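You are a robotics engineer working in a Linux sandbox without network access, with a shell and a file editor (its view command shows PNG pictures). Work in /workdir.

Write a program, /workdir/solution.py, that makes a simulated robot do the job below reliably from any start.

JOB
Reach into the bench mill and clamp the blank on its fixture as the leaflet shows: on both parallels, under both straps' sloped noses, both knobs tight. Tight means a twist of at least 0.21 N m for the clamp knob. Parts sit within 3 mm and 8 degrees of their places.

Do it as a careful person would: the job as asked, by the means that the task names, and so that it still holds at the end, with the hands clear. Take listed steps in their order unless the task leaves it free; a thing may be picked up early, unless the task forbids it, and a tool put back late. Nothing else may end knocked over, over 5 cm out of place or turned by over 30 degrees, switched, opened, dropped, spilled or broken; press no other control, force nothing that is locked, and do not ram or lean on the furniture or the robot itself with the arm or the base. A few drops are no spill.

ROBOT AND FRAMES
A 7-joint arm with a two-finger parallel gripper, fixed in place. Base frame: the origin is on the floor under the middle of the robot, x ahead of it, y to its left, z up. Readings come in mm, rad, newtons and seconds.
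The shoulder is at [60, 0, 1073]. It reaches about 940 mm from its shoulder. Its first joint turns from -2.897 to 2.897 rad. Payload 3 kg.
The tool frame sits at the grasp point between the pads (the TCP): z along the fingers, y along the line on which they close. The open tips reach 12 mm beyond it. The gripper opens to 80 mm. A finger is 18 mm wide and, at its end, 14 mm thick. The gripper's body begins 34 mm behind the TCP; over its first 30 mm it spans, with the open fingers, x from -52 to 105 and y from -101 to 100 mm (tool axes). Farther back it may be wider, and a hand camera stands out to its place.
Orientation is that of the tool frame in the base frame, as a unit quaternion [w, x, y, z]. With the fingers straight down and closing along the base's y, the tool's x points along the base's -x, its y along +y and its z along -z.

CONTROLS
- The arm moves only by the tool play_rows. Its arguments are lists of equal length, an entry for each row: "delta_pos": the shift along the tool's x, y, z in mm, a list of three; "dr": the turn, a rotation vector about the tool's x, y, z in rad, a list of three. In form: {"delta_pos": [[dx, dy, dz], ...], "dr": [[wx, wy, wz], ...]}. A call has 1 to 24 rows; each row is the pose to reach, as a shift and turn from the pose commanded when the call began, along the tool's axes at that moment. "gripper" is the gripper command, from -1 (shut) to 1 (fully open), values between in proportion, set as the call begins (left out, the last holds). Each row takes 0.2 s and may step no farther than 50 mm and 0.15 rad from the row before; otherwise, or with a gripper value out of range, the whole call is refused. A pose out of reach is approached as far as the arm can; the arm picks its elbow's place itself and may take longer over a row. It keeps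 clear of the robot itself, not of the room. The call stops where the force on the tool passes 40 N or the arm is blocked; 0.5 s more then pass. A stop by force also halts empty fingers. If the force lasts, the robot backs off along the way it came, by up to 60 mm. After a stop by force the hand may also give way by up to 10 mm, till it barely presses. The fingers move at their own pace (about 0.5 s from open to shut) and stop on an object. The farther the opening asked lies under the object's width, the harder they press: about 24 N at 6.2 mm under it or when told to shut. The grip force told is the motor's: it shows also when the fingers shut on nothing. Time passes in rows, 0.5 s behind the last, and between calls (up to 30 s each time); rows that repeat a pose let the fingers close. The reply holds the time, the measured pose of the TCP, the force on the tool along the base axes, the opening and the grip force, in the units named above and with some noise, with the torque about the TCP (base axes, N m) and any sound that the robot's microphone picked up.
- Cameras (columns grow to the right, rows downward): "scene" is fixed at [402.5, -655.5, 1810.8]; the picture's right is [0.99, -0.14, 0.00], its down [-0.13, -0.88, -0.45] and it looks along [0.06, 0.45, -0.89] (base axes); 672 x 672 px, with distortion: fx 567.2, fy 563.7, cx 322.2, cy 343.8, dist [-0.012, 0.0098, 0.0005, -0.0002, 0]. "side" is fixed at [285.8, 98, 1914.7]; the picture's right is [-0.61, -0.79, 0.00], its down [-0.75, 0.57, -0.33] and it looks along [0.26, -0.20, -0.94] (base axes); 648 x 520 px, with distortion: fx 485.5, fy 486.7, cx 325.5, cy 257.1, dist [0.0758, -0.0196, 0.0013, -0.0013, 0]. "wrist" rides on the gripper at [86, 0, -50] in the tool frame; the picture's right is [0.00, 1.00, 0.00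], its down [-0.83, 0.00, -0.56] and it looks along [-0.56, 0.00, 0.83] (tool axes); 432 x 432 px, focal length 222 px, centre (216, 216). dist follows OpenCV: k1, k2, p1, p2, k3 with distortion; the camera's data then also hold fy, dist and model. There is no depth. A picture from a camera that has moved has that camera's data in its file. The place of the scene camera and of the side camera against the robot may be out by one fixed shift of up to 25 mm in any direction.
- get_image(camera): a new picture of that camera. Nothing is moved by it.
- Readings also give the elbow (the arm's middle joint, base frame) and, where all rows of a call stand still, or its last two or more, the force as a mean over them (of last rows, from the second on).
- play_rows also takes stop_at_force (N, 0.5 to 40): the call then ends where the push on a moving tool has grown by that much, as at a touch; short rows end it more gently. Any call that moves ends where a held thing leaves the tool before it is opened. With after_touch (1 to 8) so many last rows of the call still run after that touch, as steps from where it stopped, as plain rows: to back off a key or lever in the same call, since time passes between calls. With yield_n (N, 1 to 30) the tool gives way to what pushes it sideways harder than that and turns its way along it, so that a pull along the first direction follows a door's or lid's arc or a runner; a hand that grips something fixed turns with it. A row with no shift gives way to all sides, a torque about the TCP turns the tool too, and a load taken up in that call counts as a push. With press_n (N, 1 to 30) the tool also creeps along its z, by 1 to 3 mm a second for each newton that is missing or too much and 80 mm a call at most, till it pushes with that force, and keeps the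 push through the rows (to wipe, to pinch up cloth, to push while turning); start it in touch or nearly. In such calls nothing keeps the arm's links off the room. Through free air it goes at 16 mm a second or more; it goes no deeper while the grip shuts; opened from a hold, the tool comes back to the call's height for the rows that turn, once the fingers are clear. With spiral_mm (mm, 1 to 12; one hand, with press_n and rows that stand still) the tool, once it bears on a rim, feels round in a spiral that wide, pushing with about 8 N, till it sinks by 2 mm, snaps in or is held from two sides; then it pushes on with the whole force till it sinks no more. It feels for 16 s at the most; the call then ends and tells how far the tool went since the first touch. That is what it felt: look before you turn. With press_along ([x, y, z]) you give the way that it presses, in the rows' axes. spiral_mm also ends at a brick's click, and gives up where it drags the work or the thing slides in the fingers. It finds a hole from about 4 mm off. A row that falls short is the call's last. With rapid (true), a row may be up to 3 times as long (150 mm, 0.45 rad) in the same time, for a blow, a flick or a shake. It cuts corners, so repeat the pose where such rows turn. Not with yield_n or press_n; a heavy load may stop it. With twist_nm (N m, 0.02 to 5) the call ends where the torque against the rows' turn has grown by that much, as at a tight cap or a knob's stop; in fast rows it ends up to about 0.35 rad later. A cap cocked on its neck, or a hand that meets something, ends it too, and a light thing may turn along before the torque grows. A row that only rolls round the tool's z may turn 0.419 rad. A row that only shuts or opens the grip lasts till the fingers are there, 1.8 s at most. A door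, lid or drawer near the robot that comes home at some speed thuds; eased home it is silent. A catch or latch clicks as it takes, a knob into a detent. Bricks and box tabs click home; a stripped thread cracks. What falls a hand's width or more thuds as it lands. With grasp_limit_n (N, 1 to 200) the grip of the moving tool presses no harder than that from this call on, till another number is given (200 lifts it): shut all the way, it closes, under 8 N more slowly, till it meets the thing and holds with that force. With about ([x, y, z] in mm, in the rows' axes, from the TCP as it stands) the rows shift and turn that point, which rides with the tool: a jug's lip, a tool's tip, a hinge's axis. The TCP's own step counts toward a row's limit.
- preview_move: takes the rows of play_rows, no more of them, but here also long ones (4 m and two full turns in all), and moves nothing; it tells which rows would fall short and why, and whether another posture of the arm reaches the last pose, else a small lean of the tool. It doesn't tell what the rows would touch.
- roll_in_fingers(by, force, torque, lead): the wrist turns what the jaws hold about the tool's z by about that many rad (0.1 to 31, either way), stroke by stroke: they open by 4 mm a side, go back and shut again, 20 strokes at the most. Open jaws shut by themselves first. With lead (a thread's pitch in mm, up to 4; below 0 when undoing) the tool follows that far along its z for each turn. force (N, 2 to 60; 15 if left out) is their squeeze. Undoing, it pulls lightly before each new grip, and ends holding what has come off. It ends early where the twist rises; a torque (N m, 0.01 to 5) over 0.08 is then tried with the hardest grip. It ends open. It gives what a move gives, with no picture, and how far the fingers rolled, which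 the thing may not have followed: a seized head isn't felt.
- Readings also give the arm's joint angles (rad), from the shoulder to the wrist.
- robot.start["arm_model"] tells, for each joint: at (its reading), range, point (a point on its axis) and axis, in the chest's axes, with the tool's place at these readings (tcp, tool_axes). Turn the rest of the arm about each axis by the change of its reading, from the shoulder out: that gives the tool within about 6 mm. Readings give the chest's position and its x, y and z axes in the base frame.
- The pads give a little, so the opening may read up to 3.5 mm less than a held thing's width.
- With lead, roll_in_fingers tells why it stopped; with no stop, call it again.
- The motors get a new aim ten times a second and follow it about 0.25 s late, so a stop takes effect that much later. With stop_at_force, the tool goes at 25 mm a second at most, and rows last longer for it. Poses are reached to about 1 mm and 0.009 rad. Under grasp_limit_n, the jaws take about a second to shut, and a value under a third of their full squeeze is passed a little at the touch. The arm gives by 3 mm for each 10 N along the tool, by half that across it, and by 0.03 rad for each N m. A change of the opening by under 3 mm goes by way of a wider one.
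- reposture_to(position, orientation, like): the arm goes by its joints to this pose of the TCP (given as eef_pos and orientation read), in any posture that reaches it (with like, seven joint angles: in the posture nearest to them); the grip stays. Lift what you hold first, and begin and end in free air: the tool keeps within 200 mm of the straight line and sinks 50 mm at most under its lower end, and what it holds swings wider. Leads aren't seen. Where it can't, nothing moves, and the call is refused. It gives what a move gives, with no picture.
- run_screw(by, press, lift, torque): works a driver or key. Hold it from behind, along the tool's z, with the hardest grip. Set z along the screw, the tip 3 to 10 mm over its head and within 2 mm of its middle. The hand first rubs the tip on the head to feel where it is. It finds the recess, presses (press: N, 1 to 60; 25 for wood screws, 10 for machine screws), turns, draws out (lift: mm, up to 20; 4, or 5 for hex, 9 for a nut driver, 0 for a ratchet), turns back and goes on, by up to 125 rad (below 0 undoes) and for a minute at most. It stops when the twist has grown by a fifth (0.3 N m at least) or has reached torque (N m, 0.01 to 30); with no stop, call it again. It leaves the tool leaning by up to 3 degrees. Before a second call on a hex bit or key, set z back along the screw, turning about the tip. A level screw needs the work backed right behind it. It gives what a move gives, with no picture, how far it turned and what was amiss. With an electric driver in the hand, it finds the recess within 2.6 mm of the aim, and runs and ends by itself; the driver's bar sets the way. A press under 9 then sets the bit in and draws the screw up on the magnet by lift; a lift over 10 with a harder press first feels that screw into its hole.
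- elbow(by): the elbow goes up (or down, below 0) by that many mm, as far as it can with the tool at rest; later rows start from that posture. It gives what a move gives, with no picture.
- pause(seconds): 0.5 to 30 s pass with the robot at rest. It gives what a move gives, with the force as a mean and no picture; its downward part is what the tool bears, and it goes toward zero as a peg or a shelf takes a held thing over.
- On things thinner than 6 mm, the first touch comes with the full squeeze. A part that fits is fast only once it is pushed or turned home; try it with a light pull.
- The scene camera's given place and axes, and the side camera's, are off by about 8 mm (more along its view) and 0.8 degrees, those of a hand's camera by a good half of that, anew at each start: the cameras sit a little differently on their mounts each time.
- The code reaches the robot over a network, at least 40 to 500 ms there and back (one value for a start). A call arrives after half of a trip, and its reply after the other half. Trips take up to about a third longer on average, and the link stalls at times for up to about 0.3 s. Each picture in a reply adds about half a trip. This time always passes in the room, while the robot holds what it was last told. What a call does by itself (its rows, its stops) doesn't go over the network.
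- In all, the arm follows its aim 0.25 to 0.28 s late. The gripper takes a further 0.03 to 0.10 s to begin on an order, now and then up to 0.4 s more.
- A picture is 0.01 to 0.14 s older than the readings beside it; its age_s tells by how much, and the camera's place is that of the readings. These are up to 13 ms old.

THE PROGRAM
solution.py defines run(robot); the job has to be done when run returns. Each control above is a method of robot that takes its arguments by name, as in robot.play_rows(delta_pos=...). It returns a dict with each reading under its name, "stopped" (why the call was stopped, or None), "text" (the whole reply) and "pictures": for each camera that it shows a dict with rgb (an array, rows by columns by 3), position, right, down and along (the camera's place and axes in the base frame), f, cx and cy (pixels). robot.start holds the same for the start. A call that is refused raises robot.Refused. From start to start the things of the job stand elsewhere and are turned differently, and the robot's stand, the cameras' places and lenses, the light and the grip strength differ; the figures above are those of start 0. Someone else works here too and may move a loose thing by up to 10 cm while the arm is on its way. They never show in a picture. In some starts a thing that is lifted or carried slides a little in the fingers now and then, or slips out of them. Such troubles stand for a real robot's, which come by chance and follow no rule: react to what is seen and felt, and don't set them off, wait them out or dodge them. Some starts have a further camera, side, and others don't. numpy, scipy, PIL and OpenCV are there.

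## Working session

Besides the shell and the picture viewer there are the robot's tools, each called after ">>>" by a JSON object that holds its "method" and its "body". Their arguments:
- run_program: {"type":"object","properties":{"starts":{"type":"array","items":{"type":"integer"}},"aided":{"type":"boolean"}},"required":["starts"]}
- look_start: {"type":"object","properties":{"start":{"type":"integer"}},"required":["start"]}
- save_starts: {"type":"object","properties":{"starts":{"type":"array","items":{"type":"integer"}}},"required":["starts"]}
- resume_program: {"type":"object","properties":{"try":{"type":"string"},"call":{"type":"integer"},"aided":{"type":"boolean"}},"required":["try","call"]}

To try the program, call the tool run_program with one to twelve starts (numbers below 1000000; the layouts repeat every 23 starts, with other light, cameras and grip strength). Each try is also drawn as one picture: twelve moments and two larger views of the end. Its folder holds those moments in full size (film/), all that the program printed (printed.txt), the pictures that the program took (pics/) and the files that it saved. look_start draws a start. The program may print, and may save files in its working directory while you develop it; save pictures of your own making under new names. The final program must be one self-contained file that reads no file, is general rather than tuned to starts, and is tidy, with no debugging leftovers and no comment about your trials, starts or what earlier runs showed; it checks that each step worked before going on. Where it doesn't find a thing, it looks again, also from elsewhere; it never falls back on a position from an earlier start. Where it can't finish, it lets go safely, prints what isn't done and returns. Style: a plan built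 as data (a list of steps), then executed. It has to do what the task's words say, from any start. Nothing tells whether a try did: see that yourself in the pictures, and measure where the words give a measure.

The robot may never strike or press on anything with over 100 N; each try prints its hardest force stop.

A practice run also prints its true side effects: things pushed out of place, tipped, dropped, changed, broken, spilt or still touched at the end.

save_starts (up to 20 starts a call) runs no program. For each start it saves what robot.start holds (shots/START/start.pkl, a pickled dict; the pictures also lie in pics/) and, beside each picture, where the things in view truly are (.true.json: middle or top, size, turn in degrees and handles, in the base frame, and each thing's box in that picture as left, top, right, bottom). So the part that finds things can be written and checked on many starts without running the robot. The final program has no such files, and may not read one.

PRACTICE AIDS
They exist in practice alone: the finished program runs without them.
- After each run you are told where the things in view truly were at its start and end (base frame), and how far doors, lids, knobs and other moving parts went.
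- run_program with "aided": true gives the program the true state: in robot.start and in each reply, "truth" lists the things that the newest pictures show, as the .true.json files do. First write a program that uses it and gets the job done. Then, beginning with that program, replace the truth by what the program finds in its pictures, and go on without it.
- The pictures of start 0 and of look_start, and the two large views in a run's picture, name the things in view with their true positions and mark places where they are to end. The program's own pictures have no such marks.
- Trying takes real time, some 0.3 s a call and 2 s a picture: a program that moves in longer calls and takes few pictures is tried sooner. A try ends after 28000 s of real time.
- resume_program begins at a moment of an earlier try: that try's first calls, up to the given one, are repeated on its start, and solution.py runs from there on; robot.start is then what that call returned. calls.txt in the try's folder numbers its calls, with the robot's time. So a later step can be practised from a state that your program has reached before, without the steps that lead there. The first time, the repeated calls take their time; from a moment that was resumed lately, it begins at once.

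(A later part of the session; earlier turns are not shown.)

```bash
cd /workdir; cat src/d_parts.py src/e_fallen.py
```

```text
# ------------------------------------------------------------------------------------------ the parts

def hull_edges(points):
    """A convex body's edge samples, once for each face, with its normal and its neighbour's appended."""
    hull, found = ConvexHull(points), []
    for triangle, own, neighbours in zip(hull.simplices, hull.equations[:, :3], hull.neighbors):
        for corner, other in enumerate(hull.equations[neighbours, :3]):
            if own @ other < 0.9999:
                start, end = points[np.delete(triangle, corner)]
                length = np.linalg.norm(end - start)
                count = int(7 + length / 10) if own @ other < 0.9 and length > 5 else max(int(length / 3), 1)
                edge = line_edge(start, end, unit(own @ other * own - other), count)
                found.append(np.hstack([edge, np.tile([*own, *other], (count, 1))]))
    return np.vstack(found)


class Kind:
    """A kind of part: x along it, z up as it is used, the origin in its middle.

    `pieces` are convex bodies, the main one first. `rests` are the turns in which it can lie, the
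    one in which it is used first. `twins` are the turns about z that change nothing. Let go with a
    lean of up to `settles`, it falls into the nearest rest.
    """

    def __init__(self, name, colour, pieces, rests, twins, settles, hole=0.0, bevel=0.0):
        self.name, self.colour, self.pieces, self.settles, self.bevel = name, colour, pieces, settles, bevel
        self.corners, self.solids = np.vstack(pieces), [solid(piece) for piece in pieces]
        self.half = abs(self.corners).max(0)
        self.twins = [pose(turn=angle * Z) for angle in np.arange(twins) * 2 * np.pi / twins]
        self.rests = [shifted(rest, -apply(rest, self.corners)[:, 2].min() * Z) for rest in (pose(turn=turn) for turn in rests)]
        self.edges = hull_edges(pieces[0])
        self.outer = len(self.edges)
        for up in (Z, -Z) if hole else ():
            self.edges = np.vstack([self.edges, np.hstack([circle_edge(up * self.half, hole, True, 16), np.tile([*up, 0, 0, 0], (16, 1))])])
        self.points = np.unique(np.vstack([self.corners, self.edges[:self.outer, :3]]).round(1), axis=0)

    def facing(self, eyes, outline=False):
        """For each eye (in the part's frame) which edge samples it sees, and where their bevels put them."""
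        points, normals, neighbours = self.edges[:, :3], self.edges[:, 9:12], self.edges[:, 12:]
        own, other = (eyes @ some.T - (points * some).sum(1) for some in (normals, neighbours))
        crease = ((normals * neighbours).sum(1) < 0.9) & (own > other) & (not outline)
        inset = np.where(other > 0, 0.5, own + other > 0)[..., None]
        return (own > 0) & ((other <= 0) | crease), points - self.bevel * (inset * normals + (1 - inset) * neighbours)

    def seen_edges(self, frame, eye, outline):
        """The edge samples that face the eye; if `outline`, only those around the telling colour."""
        seen, points = self.facing(apply(inverse(frame), eye), outline)
        if outline:
            seen = self.edges[:, 9:12] @ frame[2, :3] > 0.7 if self.colour == "steel" else seen & self.edges[:, 12:].any(1)
        return np.hstack([points, self.edges[:, 3:]])[seen]


PARALLEL = Kind("parallel", "steel", [lattice((-38, 38), (-6, 6), (-12, 12))], [0 * X, QUARTER * X], 2, 0.2, bevel=1.2)
BLANK = Kind("blank", "steel", [lattice((-40, 40), (-24, 24), (-11, 11))], [0 * X, QUARTER * X], 2, 1.05, bevel=0.6)
STRAP = Kind("strap", "blue", [extruded([(-30.5, -7), (30.5, -7), (30.5, -1), (15.6, 7), (-30.5, 7)], (-12, 12))],
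             [0 * X, QUARTER * X, -QUARTER * X, np.pi * X], 1, 0.5, hole=5.2, bevel=0.4)
KNOB = Kind("knob", "red", [turned([(15.7, -1.5), (15.9, 10.3), (15, 12.5)]), turned([(9.1, -12.5), (9.1, -1.5)], 12)],
            [0 * X, 1.065 * Y, QUARTER * Y, np.pi * Y], 24, 0.3)
KINDS = [PARALLEL, BLANK, STRAP, KNOB]
PARALLEL_ABOVE_POCKET = Kind("parallel", "steel", [lattice((-38, 38), (-6, 6), (-5.5, 12))], [], 2, 0, bevel=0.6)


@dataclass(eq=False)
class Part:
    """A part, its pose in the mill's frame, the share of its edges found, and from how far it was seen."""
    kind: Kind
    frame: np.ndarray
    share: float = 0.0
    range: float = np.inf

    @property
    def centre(self):
        return self.frame[:3, 3]

    @property
    def upright(self):
        return self.frame[2, 2] > 0.95

    @property
    def in_mill(self):
        return self.centre[0] > -150 and abs(self.centre[1]) < 205

    def near(self, other):
        return self.kind.colour == other.kind.colour and np.linalg.norm(self.centre - other.centre) < 22

    def twin_nearest(self, frame):
        return min((self.frame @ twin for twin in self.kind.twins), key=lambda twin: apart(twin, frame)[1])

    def solid(self):
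        return solid(apply(self.frame, self.kind.corners))


def contrast(picture, at, across, along, reach):
    """The change of colour across each sample, whichever way it goes."""
    return np.linalg.norm([profiles(picture.rgb[..., channel], at, across, along, reach) for channel in range(3)], axis=0)


def match_part(picture, kind, frame, reach, outline):
    """Model points, the pixels where the picture shows them, their normals, and the share found."""
    edges = kind.seen_edges(frame, picture.eye(), outline)
    at, across, along = edge_pixels(picture, frame, edges)
    usable = picture.holds(at) & ~picture.behind_fingers(apply(frame, edges[:, :3]))
    if outline:
        offset, clear = steepest(profiles(picture.likeness[kind.colour], at, across, along, reach), 0.15)
    else:
        offset, clear = steepest(contrast(picture, at, across, along, reach), 7.0)
    keep = usable & clear
    share = (keep & (abs(offset) < 0.75)).sum() / max(usable.sum(), 0.5 * len(edges), 1)
    return edges[keep, :3], (at + offset[:, None] * across)[keep], across[keep], share


ON_A_LEVEL = np.array([8, 8, 0.01, 1e-4, 1e-4, 0.2])
ANY_WAY = np.array([2, 2, 2, 0.05, 0.05, 0.05])
COARSE_STAGES = [(5, True), (3, True)]
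FINE_STAGES = [(2, False), (1.5, False)]


def fit_part(pictures, kind, frame, pivot, freedom, stages):
    """Fit a part's pose to its edges. `freedom` is how far it may shift along and turn about the pivot's axes.

    Gives the pose and the share of the edges that were found.
    """
    local, values = inverse(pivot) @ frame, np.zeros(6)

    def moved(trial):
        return pivot @ pose(trial[:3], trial[3:]) @ local

    def misses(trial):
        return np.concatenate([((picture.project(apply(moved(trial), points)) - pixels) * across).sum(1)
                               for picture, (points, pixels, across, _) in zip(pictures, found)])

    for reach, outline in stages:
        found = [match_part(picture, kind, moved(values), reach, outline) for picture in pictures]
        values = robust_fit(misses, values, 0, freedom, 0.25 * reach, 3)
    return moved(values), np.mean([match_part(picture, kind, moved(values), 1.5, False)[3] for picture in pictures])


def edge_support(picture, kind, frames, blur=0.8, gate=1):
    """For each pose, how well (0 to 1) the part's edges lie on edges of the picture."""
    found, tensor = [], picture.edge_tensor(blur) * np.atleast_3d(gate)
    for some in np.array_split(frames, len(frames) // 500 + 1):
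        seen, points = kind.facing(apply_each(inverse(some), picture.eye()[None])[:, 0])
        which, index = np.nonzero(seen)
        points = np.einsum("nij,nj->ni", some[which, :3, :3], points[seen]) + some[which, :3, 3]
        at = picture.project(points)
        x, y = unit(picture.project(points + np.einsum("nij,nj->ni", some[which, :3, :3], kind.edges[index, 3:6])) - at).T
        column, row = (at + 0.5).clip(0, picture.size - 1).astype(int).T
        xx, xy, yy = tensor[row, column].T
        strength = np.sqrt(((xx - yy) * (y * y - x * x) - 4 * xy * x * y).clip(0))
        found.append(np.bincount(which, strength / (strength + 0.03) * picture.holds(at), len(some)) / seen.sum(1).clip(1))
    return np.concatenate(found)


IN_FINGERS = np.array([0.1, 0.05, 0.3, 1e-3, 0.01, 1e-3])
SLIDES = lattice((-0.7, 0, 0.7), np.arange(-14, 2, 0.7), np.arange(-20, 21) * 0.02)
SHIFTS = lattice(np.arange(-30, 30, 0.7), np.arange(-9, 1, 1.5), np.arange(-6, 7) * 0.04)


def fit_held(picture, kind, held):
    """A held part's pose in the tool's frame, and the share of its edges found.

    Between the pads it may have sunk and turned about them, or have been taken at another place.
    """
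    pivot, across = picture.tool.copy(), picture.tool[:3, 1]
    pivot[:3, 0] = unit(np.cross(across, Z))
    pivot[:3, 2] = np.cross(pivot[:3, 0], across)
    best = held, 0.2
    for changes in (SLIDES, SHIFTS):
        shift, rise, turn = changes.T
        frames = pivot @ pose(np.c_[shift, 0 * shift, rise], np.outer(turn, Y)) @ inverse(pivot) @ picture.tool @ held
        scores = edge_support(picture, kind, frames) - 0.01 * np.minimum(abs(shift), 5) - 0.006 * abs(rise) - 0.25 * abs(turn)
        frame, share = fit_part([picture], kind, frames[scores.argmax()], pivot, IN_FINGERS, FINE_STAGES)
        if share > best[1] + 0.1:
            best = inverse(picture.tool) @ frame, share
        if share > 0.5:
            break
    return best


def filled(pixels, shape):
    """The mask of the pixels' convex hull."""
    polygon = cv2.convexHull(np.round(16 * np.clip(pixels, -2000, 2000)).astype(np.int32))
    return cv2.fillConvexPoly(np.zeros(shape, np.uint8), polygon, 1, cv2.LINE_8, 4)


def stencil(picture, kind, frame, origin=(0, 0), shape=None):
    """1 where the picture should show the part's telling colour, -1 on the knob's hub in front of it."""
    main, *others = (apply(frame, piece) for piece in kind.pieces)
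    shape = shape or picture.grey.shape
    mask = filled(picture.project(main[main[:, 2] > frame[2, 3]] if kind.colour == "steel" else main) - origin, shape)
    mask = mask.astype(np.float32)
    for piece in others:
        if (piece.mean(0) - main.mean(0)) @ (picture.eye() - main.mean(0)) > 0:
            mask *= 1 - 2.0 * filled(picture.project(piece) - origin, shape)
    return mask


def best_cover(picture, evidence, blob, kind, rest, level):
    """How much of the evidence near a blob a part lying on the level can cover, and at which pose."""
    rows, columns = np.nonzero(blob)
    height, middle = level + rest[2, 3], np.array([columns.mean(), rows.mean()])
    centre = picture.on_level(middle, height)
    scale = picture.focal[0] / max((centre - picture.eye()) @ picture.camera()[:3, 2], 50)
    radius = int(1.3 * scale * np.linalg.norm(kind.half)) + 2
    window = np.pad(evidence, radius)[rows.min():rows.max() + 2 * radius + 1, columns.min():columns.max() + 2 * radius + 1]
    span = np.pi if kind is not KNOB else 2 * np.pi if abs(rest[2, 2]) < 0.9 else 0.1
    covers = []
    for yaw in np.arange(0, span, np.pi / 30):
        frame = pose(centre - rest[2, 3] * Z, yaw * Z) @ rest
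        mask = stencil(picture, kind, frame, middle - radius, (2 * radius + 1,) * 2)
        _, cover, _, place = cv2.minMaxLoc(cv2.matchTemplate(window, mask, cv2.TM_CCORR))
        found = picture.on_level(np.add(place, (columns.min(), rows.min())), height)
        covers.append((cover, shifted(frame, found - centre)))
    return max(covers, key=lambda entry: entry[0])


def explain_blob(picture, evidence, blob, kinds, level):
    """A score of up to 1, and the kind and pose that explain a blob best."""
    guesses = [(*best_cover(picture, evidence, blob, kind, rest, level), kind) for kind in kinds for rest in kind.rests]
    most, results = max(guess[0] for guess in guesses), []
    for cover, rough, kind in guesses:
        for flip in ((0, np.pi) if kind is STRAP else (0,)) if cover >= 0.6 * most else ():
            start = pose(rough[:3, 3], flip * Z) @ shifted(rough, -rough[:3, 3])
            frame, share = fit_part([picture], kind, start, pose(start[:3, 3]), ON_A_LEVEL, COARSE_STAGES + FINE_STAGES)
            mask = stencil(picture, kind, frame)
            rim = cv2.dilate(abs(mask), np.ones((9, 9))) > cv2.dilate(abs(mask), np.ones((3, 3)))
            fill = (evidence * mask).sum() / max(abs(mask).sum(), 1) - evidence[rim].clip(0).sum() / max(rim.sum(), 1)
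            results.append(((share + fill) / 2 - 0.05 * (frame[2, 2] < 0.95), kind, frame))
    return max(results, key=lambda result: result[0], default=(0, None, None))


def colour_evidence(picture, mill, colour, solids, region):
    """For each pixel from -1 to 1 whether it has the colour; 0 where that tells nothing."""
    pixels = lattice(*(range(0, size, 2) for size in picture.size[::-1]))[:, ::-1]
    spots = picture.on_level(pixels, mill[2, 3] + BENCH + (0 if colour == "steel" else 12))
    local, eye = apply(inverse(mill), spots), apply(inverse(mill), picture.eye())
    known = (distance(local, [region]) < 45) & ~hidden(eye, local, solids) & ~picture.behind_fingers(spots)
    if colour == "steel":
        known &= distance(local, [BENCH_TOP]) < 1
    known = cv2.resize(known.reshape(picture.size[::-1] // 2).astype(np.uint8), picture.size)
    return (2 * picture.likeness[colour] - 1).astype(np.float32) * cv2.erode(known, np.ones((3, 3)))


def find_parts(picture, mill, solids, region):
    """The parts that the picture shows lying on the bench within a region, where no solid hides them."""
    found = []
    for colour in picture.likeness:
        evidence = colour_evidence(picture, mill, colour, solids, region)
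        alike = [kind for kind in KINDS if kind.colour == colour]
        for _ in range(7):
            patches = cv2.morphologyEx((evidence > 0).astype(np.uint8), cv2.MORPH_OPEN, np.ones((3, 3)))
            _, labels, stats, _ = cv2.connectedComponentsWithStats(patches)
            areas = np.r_[0, stats[1:, cv2.CC_STAT_AREA]]
            if areas.max() < 40:
                break
            blob = labels == areas.argmax()
            score, kind, frame = explain_blob(picture, evidence, blob, alike, mill[2, 3] + BENCH)
            if score > 0.5:
                found.append(Part(kind, inverse(mill) @ frame, match_part(picture, kind, frame, 1.5, False)[3]))
                blob = cv2.dilate(filled(picture.project(apply(frame, kind.corners)), blob.shape), np.ones((3, 3))) > 0
            evidence[blob] = 0
    return [part for part in found if distance(part.centre, [region]) <= 0]


# ------------------------------------------------------------------------- parts that lie any way at all

def changes(picture, before, level):
    """For each pixel from 0 to 1 whether it differs from an earlier picture taken from the same place."""
    pixels = lattice((60, 370), (60, 260)).astype(np.float32)
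    warp = cv2.getPerspectiveTransform(before.project(picture.on_level(pixels, level)).astype(np.float32), pixels)
    now, then = (np.log(cv2.GaussianBlur(rgb, (0, 0), 0.8) + 20) for rgb in
                 (picture.rgb, cv2.warpPerspective(before.rgb, warp, picture.size, borderMode=cv2.BORDER_REPLICATE)))
    then += np.median((now - then)[::4, ::4], axis=(0, 1))
    beyond = np.maximum(now - cv2.dilate(then, np.ones((3, 3))), cv2.erode(then, np.ones((3, 3))) - now)
    return np.clip((beyond.max(2) - 0.03) / 0.1, 0, 1)


def agreement(clues, mill, spots, solids):
    """How far the pictures agree (-1 to 1) that a thing fills each spot. A clue is a picture and its evidence."""
    total, count = np.zeros((2, len(spots)))
    for picture, evidence in clues:
        pixels = picture.project(apply(mill, spots))
        seen = np.flatnonzero(picture.holds(pixels))
        seen = seen[~hidden(apply(inverse(mill), picture.eye()), spots[seen], solids)]
        seen = seen[~picture.behind_fingers(apply(mill, spots[seen]))]
        value = sample(evidence, pixels[seen])
        total[seen] += value
        count[seen] += abs(value)
    return np.where(distance(spots, solids) > -1, total / (count + 1), -1)


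def evolve(frames, score, spreads, count, random):
    """Improve poses by jolting the best of them at random, by one spread (mm) after the other."""
    for spread in spreads:
        best = frames[np.argsort(-score(frames))[:count // 12]]
        jolts = random.normal(size=(2, count, 3)) * random.uniform(0, spread, (2, count, 1))
        frames = np.concatenate([best, best[random.integers(len(best), size=count)] @ pose(jolts[0], jolts[1] / (10, 25, 25))])
    return frames[np.argsort(-score(frames))]


def sharpen(pictures, kind, frames, widest, count, gates):
    """The pose near these at which the part's edges fit the pictures best. Gates say which pixels count."""
    random = np.random.default_rng(0)
    for spread in range(widest, 0, -1):
        def score(poses):
            return sum(edge_support(picture, kind, poses, max(0.8, spread / 2), gate) for picture, gate in zip(pictures, gates))

        frames = evolve(frames, score, [spread], count, random)
    return fit_part(pictures, kind, frames[0], frames[0], ANY_WAY, FINE_STAGES)[0]


LOOK_ALIKES = {PARALLEL: [(PARALLEL_ABOVE_POCKET, pose())], BLANK: [], KNOB: [(KNOB, pose(11 * Z, np.pi * X))],
               STRAP: [(STRAP, about(axis, np.pi)) for axis in (X, Y, Z)]}


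def pin_down(pictures, mill, part):
    """The part as near pictures show it: in about its known pose, or turned over with much the same outline."""
    kind, results = part.kind, []
    start = mill @ part.frame @ about(X, np.pi * (kind.colour == "steel" and part.frame[2, 2] < 0))
    for (shape, flip), widest in itertools.product([(kind, pose()), *LOOK_ALIKES[kind]], (2, 5)):
        frame = sharpen(pictures, shape, (start @ flip)[None], widest, 300, [1] * len(pictures))
        support = np.mean([edge_support(picture, shape, frame[None]) for picture in pictures])
        masks = [stencil(picture, kind, frame) for picture in pictures]
        fill = np.mean([((2 * picture.likeness[kind.colour] - 1) * mask).sum() / max(abs(mask).sum(), 1)
                        for picture, mask in zip(pictures, masks)])
        results.append((support + fill * (kind is KNOB), Part(kind, inverse(mill) @ frame, support)))
    print("   alikes", [round(float(result[0]), 2) for result in results])
    return max(results, key=lambda result: result[0])[1]


def find_fallen(clues, mill, kind, region, solids):
    """The part in any pose within a region (its two far corners), and the pictures that show it best."""
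    axes = [np.arange(low, high, 7.0) for low, high in zip(*region)]
    spots = lattice(*axes)
    filling = agreement(clues, mill, spots, solids).clip(0) ** 2
    filling = gaussian_filter(filling.reshape([len(axis) for axis in axes]), 1.3, mode="constant").ravel()
    if filling.max() < 0.02:
        return None, []
    corner = spots[filling.argmax()] - 75
    spots = corner + 3 * lattice(*[range(51)] * 3)
    filling = agreement(clues, mill, spots, solids)
    inner = lattice(*(np.linspace(-half, half, int(half / 5) + 2) * (1 - 2 / half) for half in kind.half))
    inner = inner[distance(inner, kind.solids[:1]) < 0]
    shell = kind.points[::2] + 6 * unit(kind.points[::2] / kind.half ** 2)

    def score(frames):
        inside, outside = (filling.reshape(51, 51, 51)[tuple(((apply_each(frames, points) - corner) / 3 + 0.5).astype(int).clip(0, 50).T)]
                           for points in (inner, shell))
        return inside.mean(0) - 0.4 * outside.clip(0).mean(0)

    random = np.random.default_rng(0)
    weights = filling.clip(0) ** 3
    frames = pose(random.choice(spots, 20000, p=weights / weights.sum()), Rotation.random(20000, random).as_rotvec())
    frames = evolve(frames, score, (6, 4), 9000, random)[:1500]
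    points = apply(frames[0], inner)
    clues = sorted(clues, key=lambda clue: -agreement([clue], mill, points, solids).mean() / np.linalg.norm(apply(mill, points[0]) - clue[0].eye()) ** 0.5)[:5]
    pictures, gates = [picture for picture, _ in clues], [cv2.dilate((evidence >= 0).astype(np.float32), np.ones((5, 5))) for _, evidence in clues]
    return Part(kind, inverse(mill) @ sharpen(pictures, kind, mill @ frames, 5, 1200, gates)), pictures
```

```bash
cd /workdir; cat src/e_arm.py src/g_cell.py
```

```text
# -------------------------------------------------------------------------------------------- the arm

STRETCHED_ELBOW = 0.5
JOINT_ROOM = 0.06
TURN_PACE = 0.125


class Chain:
    """The arm's kinematics, for many postures at once."""

    def __init__(self, start):
        model, chest = start["arm_model"], np.array(start["chest position"], float)
        self.at, self.limits = np.array(model["at"]), np.array(model["range"])
        self.limits[3, 0] = STRETCHED_ELBOW
        self.points, self.axes = np.array(model["point"]) + chest, unit(np.array(model["axis"]))
        self.tool = pose(model["tcp"] + chest, Rotation.from_matrix(np.transpose(model["tool_axes"])).as_rotvec())

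    def forward(self, postures):
        """The tool's poses, and a point on and the direction of each joint's axis."""
        frame, points, axes = np.tile(np.eye(4), (len(postures), 1, 1)), [], []
        for point, axis, angle in zip(self.points, self.axes, (postures - self.at).T):
            points.append(frame[:, :3, :3] @ point + frame[:, :3, 3])
            axes.append(frame[:, :3, :3] @ axis)
            frame[:, :3, :3] = frame[:, :3, :3] @ Rotation.from_rotvec(angle[:, None] * axis).as_matrix()
            frame[:, :3, 3] = points[-1] - frame[:, :3, :3] @ point
        return frame @ self.tool, np.stack(points, 1), np.stack(axes, 1)

    def misses(self, postures, goals):
        """How far the tool is from each goal, and how fast each joint changes that."""
        tool, points, axes = self.forward(postures)
        turn = Rotation.from_matrix(goals[:, :3, :3] @ tool[:, :3, :3].transpose(0, 2, 1)).as_rotvec()
        rates = np.concatenate([np.cross(axes, tool[:, None, :3, 3] - points) / 300, axes], 2)
        return np.hstack([(goals - tool)[:, :3, 3] / 300, turn]), rates

    def bearing(self, positions):
        return np.arctan2(*(positions[..., :2] - self.points[0, :2]).T[::-1])

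    def solve(self, goals):
        """Postures with the elbow up for these poses, and the room (rad) to the nearest joint limit.

        For a pose out of reach the room is well below 0.
        """
        goals = np.array(goals).reshape(-1, 4, 4)
        heading = np.arctan2(-goals[:, 0, 1], goals[:, 1, 1])
        middle, free = self.limits[6].mean(), [0, 1, 3, 4, 5, 6]
        postures = np.tile([0, 0.4, 0, 1.7, 0, 1.0, 0], (len(goals), 1))
        postures[:, 0] = self.bearing(goals[:, :3, 3])
        postures[:, 6] = (postures[:, 0] - heading - middle + np.pi) % (2 * np.pi) - np.pi + middle
        for _ in range(18):
            error, rates = self.misses(postures, goals)
            if abs(error).max() < 1e-4:
                break
            rates = rates[:, free]
            step = np.linalg.solve(rates @ rates.transpose(0, 2, 1) + 1e-3 * np.eye(6), rates @ error[..., None])
            postures[:, free] += np.clip(step[..., 0], -0.3, 0.3)
            postures[:, 3] = np.maximum(postures[:, 3], STRETCHED_ELBOW)
        room = np.minimum(postures - self.limits[:, 0], self.limits[:, 1] - postures).min(1)
        error = abs(error).max(1)
        return postures, np.where(error < 1e-3, room, -0.07 - error)

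    def track(self, posture, path):
        """The postures of an arm that follows a path of the tool with the least motion of its joints."""
        found = []
        for goal in path:
            (error,), (rates,) = self.misses(posture[None], goal[None])
            step = np.linalg.pinv(rates.T) @ error
            free = (posture + step > self.limits[:, 0]) & (posture + step < self.limits[:, 1])
            posture = posture + np.linalg.pinv(rates.T * free, 0.01) @ error
            found.append(posture)
        return np.array(found)


HAND_BODY = np.vstack([box_points((-21, 21), (-101, 101), (-36, -36), 7),
                       box_points((-23, 23), (-102, 102), (-46, -58), 16),
                       box_points((-31, 31), (-103, 103), (-70, -105), 25),
                       box_points((-30, 30), (-100, 100), (-125, -165), 40),
                       box_points((-52, -32), (-26, 26), (-46, -104), 13),
                       apply(CAMERA_IN_TOOL, box_points((-14, 14), (-12, 12), (-24, -6), 7)),
                       np.linspace((35, 0, -85), (78, 0, -58), 6)])
FINGER = np.vstack([box_points((-9, 9), (0, 14), (-8, 12), 5), box_points((-10, 10), (7, 26), (-36, -20), 8)])
BENCH_TOP = box((-220, 450), (-760, 760), (BENCH - 30, BENCH))
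MILL_BODY = [box((-150, 400), (-210, 210), (BENCH, -50)),
             box((-150, -134), (-210, 210), (BENCH, -20)),
             box((180, 400), (-200, 200), (-60, 372)),
             solid(extruded([(185, 372), (240, 810), (400, 810), (400, 372)], (-213, 213))),
             *both_sides(extruded([(-135, -60), (-135, -20), (190, 372), (400, 372), (400, -60)], (194, 210)),
                         bevels=lattice([-0.544], (-0.707, 0.707), [0.451])),
             *both_sides(extruded([(103, 240), (123, 240), (195, 565), (220, 565)], (175, 195)))]
FIXTURE_BODY = [box((-80, 80), (-150, 150), (-60, -16)),
                box((-55, 55), (-115, 115), (-20, 0)),
                *both_sides(lattice((-4, 4), (STUD_Y - 4, STUD_Y + 4), (0, STUD_TOP))),
                *both_sides(lattice((-17, 17), (78, 95), (0, 47))),
                *both_sides(lattice((-4, 4), (41, 49), (0, 28))),
                *both_sides(lattice((25, 33), (24, 32), (0, 28))),
                *both_sides(lattice((-33, -25), (24, 32), (0, 28)))]
BACK_OF_BENCH = solid(lattice((330, 600), [-210], (BENCH, 100)).tolist() + lattice((240, 600), [-760], (BENCH, 100)).tolist())
ROOM_FOR_LEAFLET = solid(apply(mill_pose([185, 230, BENCH, 0.45]), LEAFLET_BODY * (1, 1.3, 1)))


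def hand_points(opening):
    finger = FINGER + opening / 2 * Y
    return np.vstack([HAND_BODY, finger, finger * (1, -1, 1)])


def gaps(frames, points, solids, enough=10.0):
    """How far points that ride with a frame stay from the solids (up to `enough`), for each of its poses."""
    frames = np.reshape(frames, (-1, 4, 4))
    found = np.full(len(frames), float(enough))
    bounds = apply_each(frames, lattice(*zip(points.min(0), points.max(0))))
    for planes in solids:
        near = np.flatnonzero((bounds @ planes[:, :3].T + planes[:, 3]).min(1).max(1) < found)
        for some in np.array_split(near, len(near) // 8 + 1) if len(near) else ():
            local = planes @ frames[some]
            found[some] = np.minimum(found[some], (local[..., :3] @ points.T + local[..., 3:]).max(1).min(1))
    return found


def arm_gaps(chain, mill, postures, solids):
    """How far the wrist and forearm stay from the solids (mill's frame), for each posture."""
    tool, points, axes = chain.forward(postures)
    elbow, wrist, side = points[:, 3], points[:, 5], axes[:, 5]
    balls = [(tool[:, :3, 3] - back * tool[:, :3, 2], 48) for back in (135, 170, 205, 245)]
    balls += [(wrist + share * (elbow - wrist), 58) for share in (0, 0.5, 0.7, 0.9)]
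    balls += [(wrist + share * (elbow - wrist) + out * side, 52) for share, out in ((0, 80), (0.15, 75), (0.33, 55))]
    return np.min([distance(apply(inverse(mill), centre), solids) - radius for centre, radius in balls], 0)


class Arm:
    """Moves the robot to poses in the base frame and keeps its latest readings."""

    def __init__(self, robot):
        self.robot, self.chain = robot, Chain(robot.start)
        self.mount, self.aim, self.held_width = np.zeros(6), np.eye(4), 0.0
        self.gains = white_balance(robot.start["pictures"]["wrist"])
        self.note(robot.start)
        self.aim = self.tool

    def note(self, reply):
        w, *vector = reply["orientation"]
        self.tool = pose(reply["eef_pos"], Rotation.from_quat([*vector, w]).as_rotvec())
        self.reply, self.opening, self.joints = reply, reply["width"], np.array(reply["joint angles"])
        gap, angle = apart(self.aim, self.tool)
        if "lies on the row's line" in (reply["stopped"] or "") and angle < 0.02:
            self.aim = shifted(self.aim, self.tool[:3, 3] - self.aim[:3, 3])
        elif reply["stopped"] or gap > 4 or angle > 0.025:
            self.aim = self.tool
        if self.held_width and (self.opening < self.held_width - 5 or "left the tool" in (reply["stopped"] or "")):
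            raise Lost
        return reply

    def as_picture(self, camera, data):
        if camera != "wrist":
            return Picture(data)
        return Picture(data, self.tool[:3, 3], self.mount, self.opening, self.gains)

    def look(self, camera="wrist"):
        return self.as_picture(camera, self.robot.get_image(camera=camera)["pictures"][camera])

    def rows(self, poses, **options):
        steps = [inverse(self.aim) @ goal for goal in poses]
        self.aim = poses[-1]
        return self.note(self.robot.play_rows(delta_pos=[step[:3, 3].tolist() for step in steps],
                                              dr=[turn_of(step).tolist() for step in steps], **options))

    def follow(self, path, **options):
        """Pass through these poses, one a row, and come to rest. Tells whether nothing stopped the move."""
        path = np.array([*path, path[-1]])
        return not any(self.rows(rows, **options)["stopped"] for rows in np.array_split(path, (len(path) + 23) // 24))

    def line(self, goal, pace=25.0, **options):
        """Move straight to goal by `pace` mm a row."""
        step = inverse(self.aim) @ goal
        count = int(np.max(np.divide(apart(self.aim, goal), (pace, TURN_PACE)))) + 1
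        return self.follow(self.aim @ shares_of(step, np.arange(1, count + 1) / count), **options)

    def swing(self, first, second, pace=40.0):
        """Take the way that the tool takes as the joints go evenly from one posture to another."""
        rough = self.chain.forward(np.linspace(first, second, 21))[0]
        count = int(20 * np.max(np.divide([apart(*pair) for pair in zip(rough, rough[1:])], (pace, TURN_PACE)))) + 1
        path = self.chain.forward(np.linspace(first, second, count + 1))[0]
        return self.follow((path @ shares_of(inverse(path[0]) @ self.aim, np.linspace(1, 0, count + 1)))[1:])

    def settle(self, posture):
        """Bring the elbow back to where a posture has it; the tool stays."""
        if abs(self.joints - posture).max() > 0.12:
            *vector, w = Rotation.from_matrix(self.aim[:3, :3]).as_quat().tolist()
            with contextlib.suppress(self.robot.Refused):
                self.note(self.robot.reposture_to(position=self.aim[:3, 3].tolist(), orientation=[w, *vector], like=posture.tolist()))

    def feel(self, goal, pace, force=4.0):
        """Move slowly toward goal, up to a touch. Tells whether something was touched."""
        return not self.line(goal, pace, stop_at_force=force)

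    def press(self, path, force, **options):
        """Follow these poses while pressing downward."""
        reply = self.rows(path, press_n=force, press_along=(-Z @ self.aim[:3, :3]).tolist(), **options)
        self.aim = self.tool
        return reply

    def grip(self, opening, **options):
        self.held_width = 0.0
        self.rows([self.aim] * 3, gripper=float(np.clip(opening / 40 - 1, -1, 1)), **options)


# ------------------------------------------------------------------------------ getting about the mill

TRAVEL_MARGIN = 15.0
LOOSE_PARTS = box((-260, 600), (-1000, 1000), (BENCH - 30, BENCH + 12))
SURVEY_OF_FIXTURE = [((-110, 0, 270), 0, 0, 0), ((-10, 0, 150), 0, 0, 0), ((25, 0, 105), 0, -0.33, 0),
                     ((-20, -70, 135), 0.5, -0.15, 0), ((-20, 70, 135), -0.5, -0.15, 0),
                     ((-40, 50, 120), QUARTER, -0.1, 0), ((0, 10, 90), QUARTER, -0.2, 0)]


class Cell(Planner):
    """The arm at the mill: knows where the mill is and finds ways around it."""

    def __init__(self, robot):
        self.arm = Arm(robot)
        super().__init__(self.arm.chain, np.eye(4))
        self.loose, self.seated, self.first_views = [], [], []
        self.load = np.empty((0, 3))

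    def others(self, part=None):
        return [other.solid() for other in self.loose + self.seated if other is not part]

    def hand_at(self, position, heading, pitch=0.0, roll=0.0):
        return self.mill @ hand_pose(position, heading, pitch, roll)

    @property
    def hand(self):
        """The tool's pose in the mill's frame."""
        return inverse(self.mill) @ self.arm.tool

    def clearance(self, postures, solids, opening=None):
        """The least gap between the solids and the arm with its load, for each posture."""
        chain = self.arm.chain
        points = np.vstack([hand_points(self.arm.opening if opening is None else opening), self.load])
        return np.minimum(arm_gaps(chain, self.mill, postures, solids),
                          gaps(inverse(self.mill) @ chain.forward(postures)[0], points, solids, 60))

    def waypoints(self, ends, postures):
        """Poses above both ends of a trip, and in front of the mill beside and between them."""
        rolls = np.clip(postures[:, 6], *(self.chain.limits[6] + (0.3, -0.3)))
        found, spots = [], set()
        for end, height in itertools.product(inverse(self.mill) @ ends, (60, 90, 120, 160, 210)):
            x, y, z = end[:3, 3].round()
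            found += [self.mill @ raised(end, height - z)] if height > z + 5 else []
            spots |= {(x, y, height), *((front, beside, height) for front in (-105, -150) for beside in (y, np.clip(y, -130, 130)))}
        spots = apply(self.mill, sorted(spots))
        return found + [one for roll in rolls[:1 + (np.ptp(rolls) > 0.2)] for one in hand_pose(spots, self.chain.bearing(spots) - roll)]

    def passable(self, first, second, margins, solids, opening):
        """Whether the arm keeps the margins (at the start, on the way, at the end) between two postures."""
        postures = np.linspace(first, second, int(abs(first - second).max() / 0.06) + 8)
        needed = np.interp(np.linspace(0, 1, len(postures)), (0, 0.3, 0.7, 1), np.repeat(margins, (1, 2, 1))) - 3
        if (self.clearance(postures, solids, opening) < needed).any():
            return False
        postures = self.chain.track(first, self.chain.forward(postures)[0])
        return (arm_gaps(self.chain, self.mill, postures, solids) > needed - 3).all()

    def route(self, goal, margin=TRAVEL_MARGIN, opening=None):
        """The postures on the shortest chain of joint moves to goal that keeps the margin."""
        ends = np.array([self.arm.tool, goal])
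        postures, room = self.chain.solve(ends)
        if room[1] < -JOINT_ROOM:
            return None
        postures[0] = self.arm.joints
        solids = self.furniture + self.others() + [LOOSE_PARTS]
        between, room = self.chain.solve(self.waypoints(ends, postures))
        postures = np.vstack([postures, between[(room > JOINT_ROOM) & (self.clearance(between, solids, opening) >= margin)]])
        margins = np.minimum(self.clearance(postures[:2], solids, opening), margin).tolist() + [margin] * len(between)
        places = (inverse(self.mill) @ self.chain.forward(postures)[0])[:, :3, 3]
        lengths = np.linalg.norm(places[:, None] - places, axis=2) + 20 * abs(postures[:, None, 6] - postures[:, 6])
        tolls = np.r_[0, 0, 25 + 2 * (-105 - places[2:, 0]).clip(0) + 0.8 * (places[2:, 2] - 90).clip(0) * bool(len(self.load))]
        queue, done = [(0.0, 0.0, [0])], set()
        while queue:
            _, cost, path = heapq.heappop(queue)
            last = path[-1]
            if last in done or (last and not self.passable(*postures[path[-2:]], (margins[path[-2]], margin, margins[last]), solids, opening)):
                continue
            if last == 1:
                return list(postures[path])
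            done.add(last)
            for index in set(range(len(postures))) - done:
                total = cost + tolls[index] + lengths[last, index]
                heapq.heappush(queue, (total + lengths[index, 1], total, path + [index]))
        return self.route(goal, margin / 2, opening) if margin > 10 else None

    def travel(self, goal, margin=TRAVEL_MARGIN):
        postures = self.route(goal, margin)
        if postures is None:
            raise Trouble("no free way for the arm")
        for first, second in zip(postures, postures[1:]):
            if not self.arm.swing(first, second, 30 if len(self.load) else 40):
                raise Trouble(f"the arm was stopped on its way ({self.arm.reply['stopped']})")
            self.arm.settle(second)

    def reachable(self, goals, margin=TRAVEL_MARGIN):
        """Those of the poses that the arm can take with the margin all round."""
        postures, room = self.arm.chain.solve(goals)
        fine = (room > JOINT_ROOM) & (self.clearance(postures, self.furniture + self.others()) >= margin)
        return [goal for goal, good in zip(goals, fine) if good]

    def spot_mill(self, pictures):
        """The mill's rough place from these pictures, else from new ones with the arm swung aside."""
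        arm, first = self.arm, self.arm.joints
        for swing in (None, 0.6, -0.6, 0):
            if swing is not None:
                posture = np.array([first[0] + first[2] + swing, -0.6, 0, 2.3, 0, 1.4, 0])
                arm.swing(arm.joints, posture)
                pictures = {camera: arm.look(camera) for camera in pictures}
            for some in (list(pictures.values()), *([one] for one in pictures.values())):
                place = rough_mill_place(some)
                if place is not None:
                    yield place

    def measure_fixture(self, place):
        """Look at the fixture from several sides; fit its place and the hand camera's mount to that."""
        self.mill, self.arm.mount[:] = mill_pose(place), 0
        pictures, shares = [], []
        for view in SURVEY_OF_FIXTURE:
            for goal in self.reachable([self.hand_at(*view)], 15):
                self.travel(goal, TRAVEL_MARGIN if pictures else 60)
                picture = self.arm.look()
                guess = search_fixture(picture, place, *((14, 0.015) if pictures else (60, 0.09)))
                mount = self.arm.mount.copy()
                better, shares = fit_fixture(pictures + [picture], [place] * len(pictures) + [guess], self.arm.mount)
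                if min(shares) > 0.55:
                    pictures, place, self.mill = pictures + [picture], better, mill_pose(better)
                else:
                    self.arm.mount[:] = mount
            if not pictures:
                return False
        self.first_views = pictures
        print(f"fixture at {place[:3].round(1)}, turned {np.degrees(place[3]):.1f} degrees, from {len(pictures)} views")
        return len(pictures) >= 4

    def find_fixture(self):
        start = self.arm.robot.start["pictures"]
        pictures = {camera: self.arm.as_picture(camera, data) for camera, data in start.items()}
        if not any(self.measure_fixture(place) for place in self.spot_mill(pictures)):
            raise Trouble("the fixture was not found")
```

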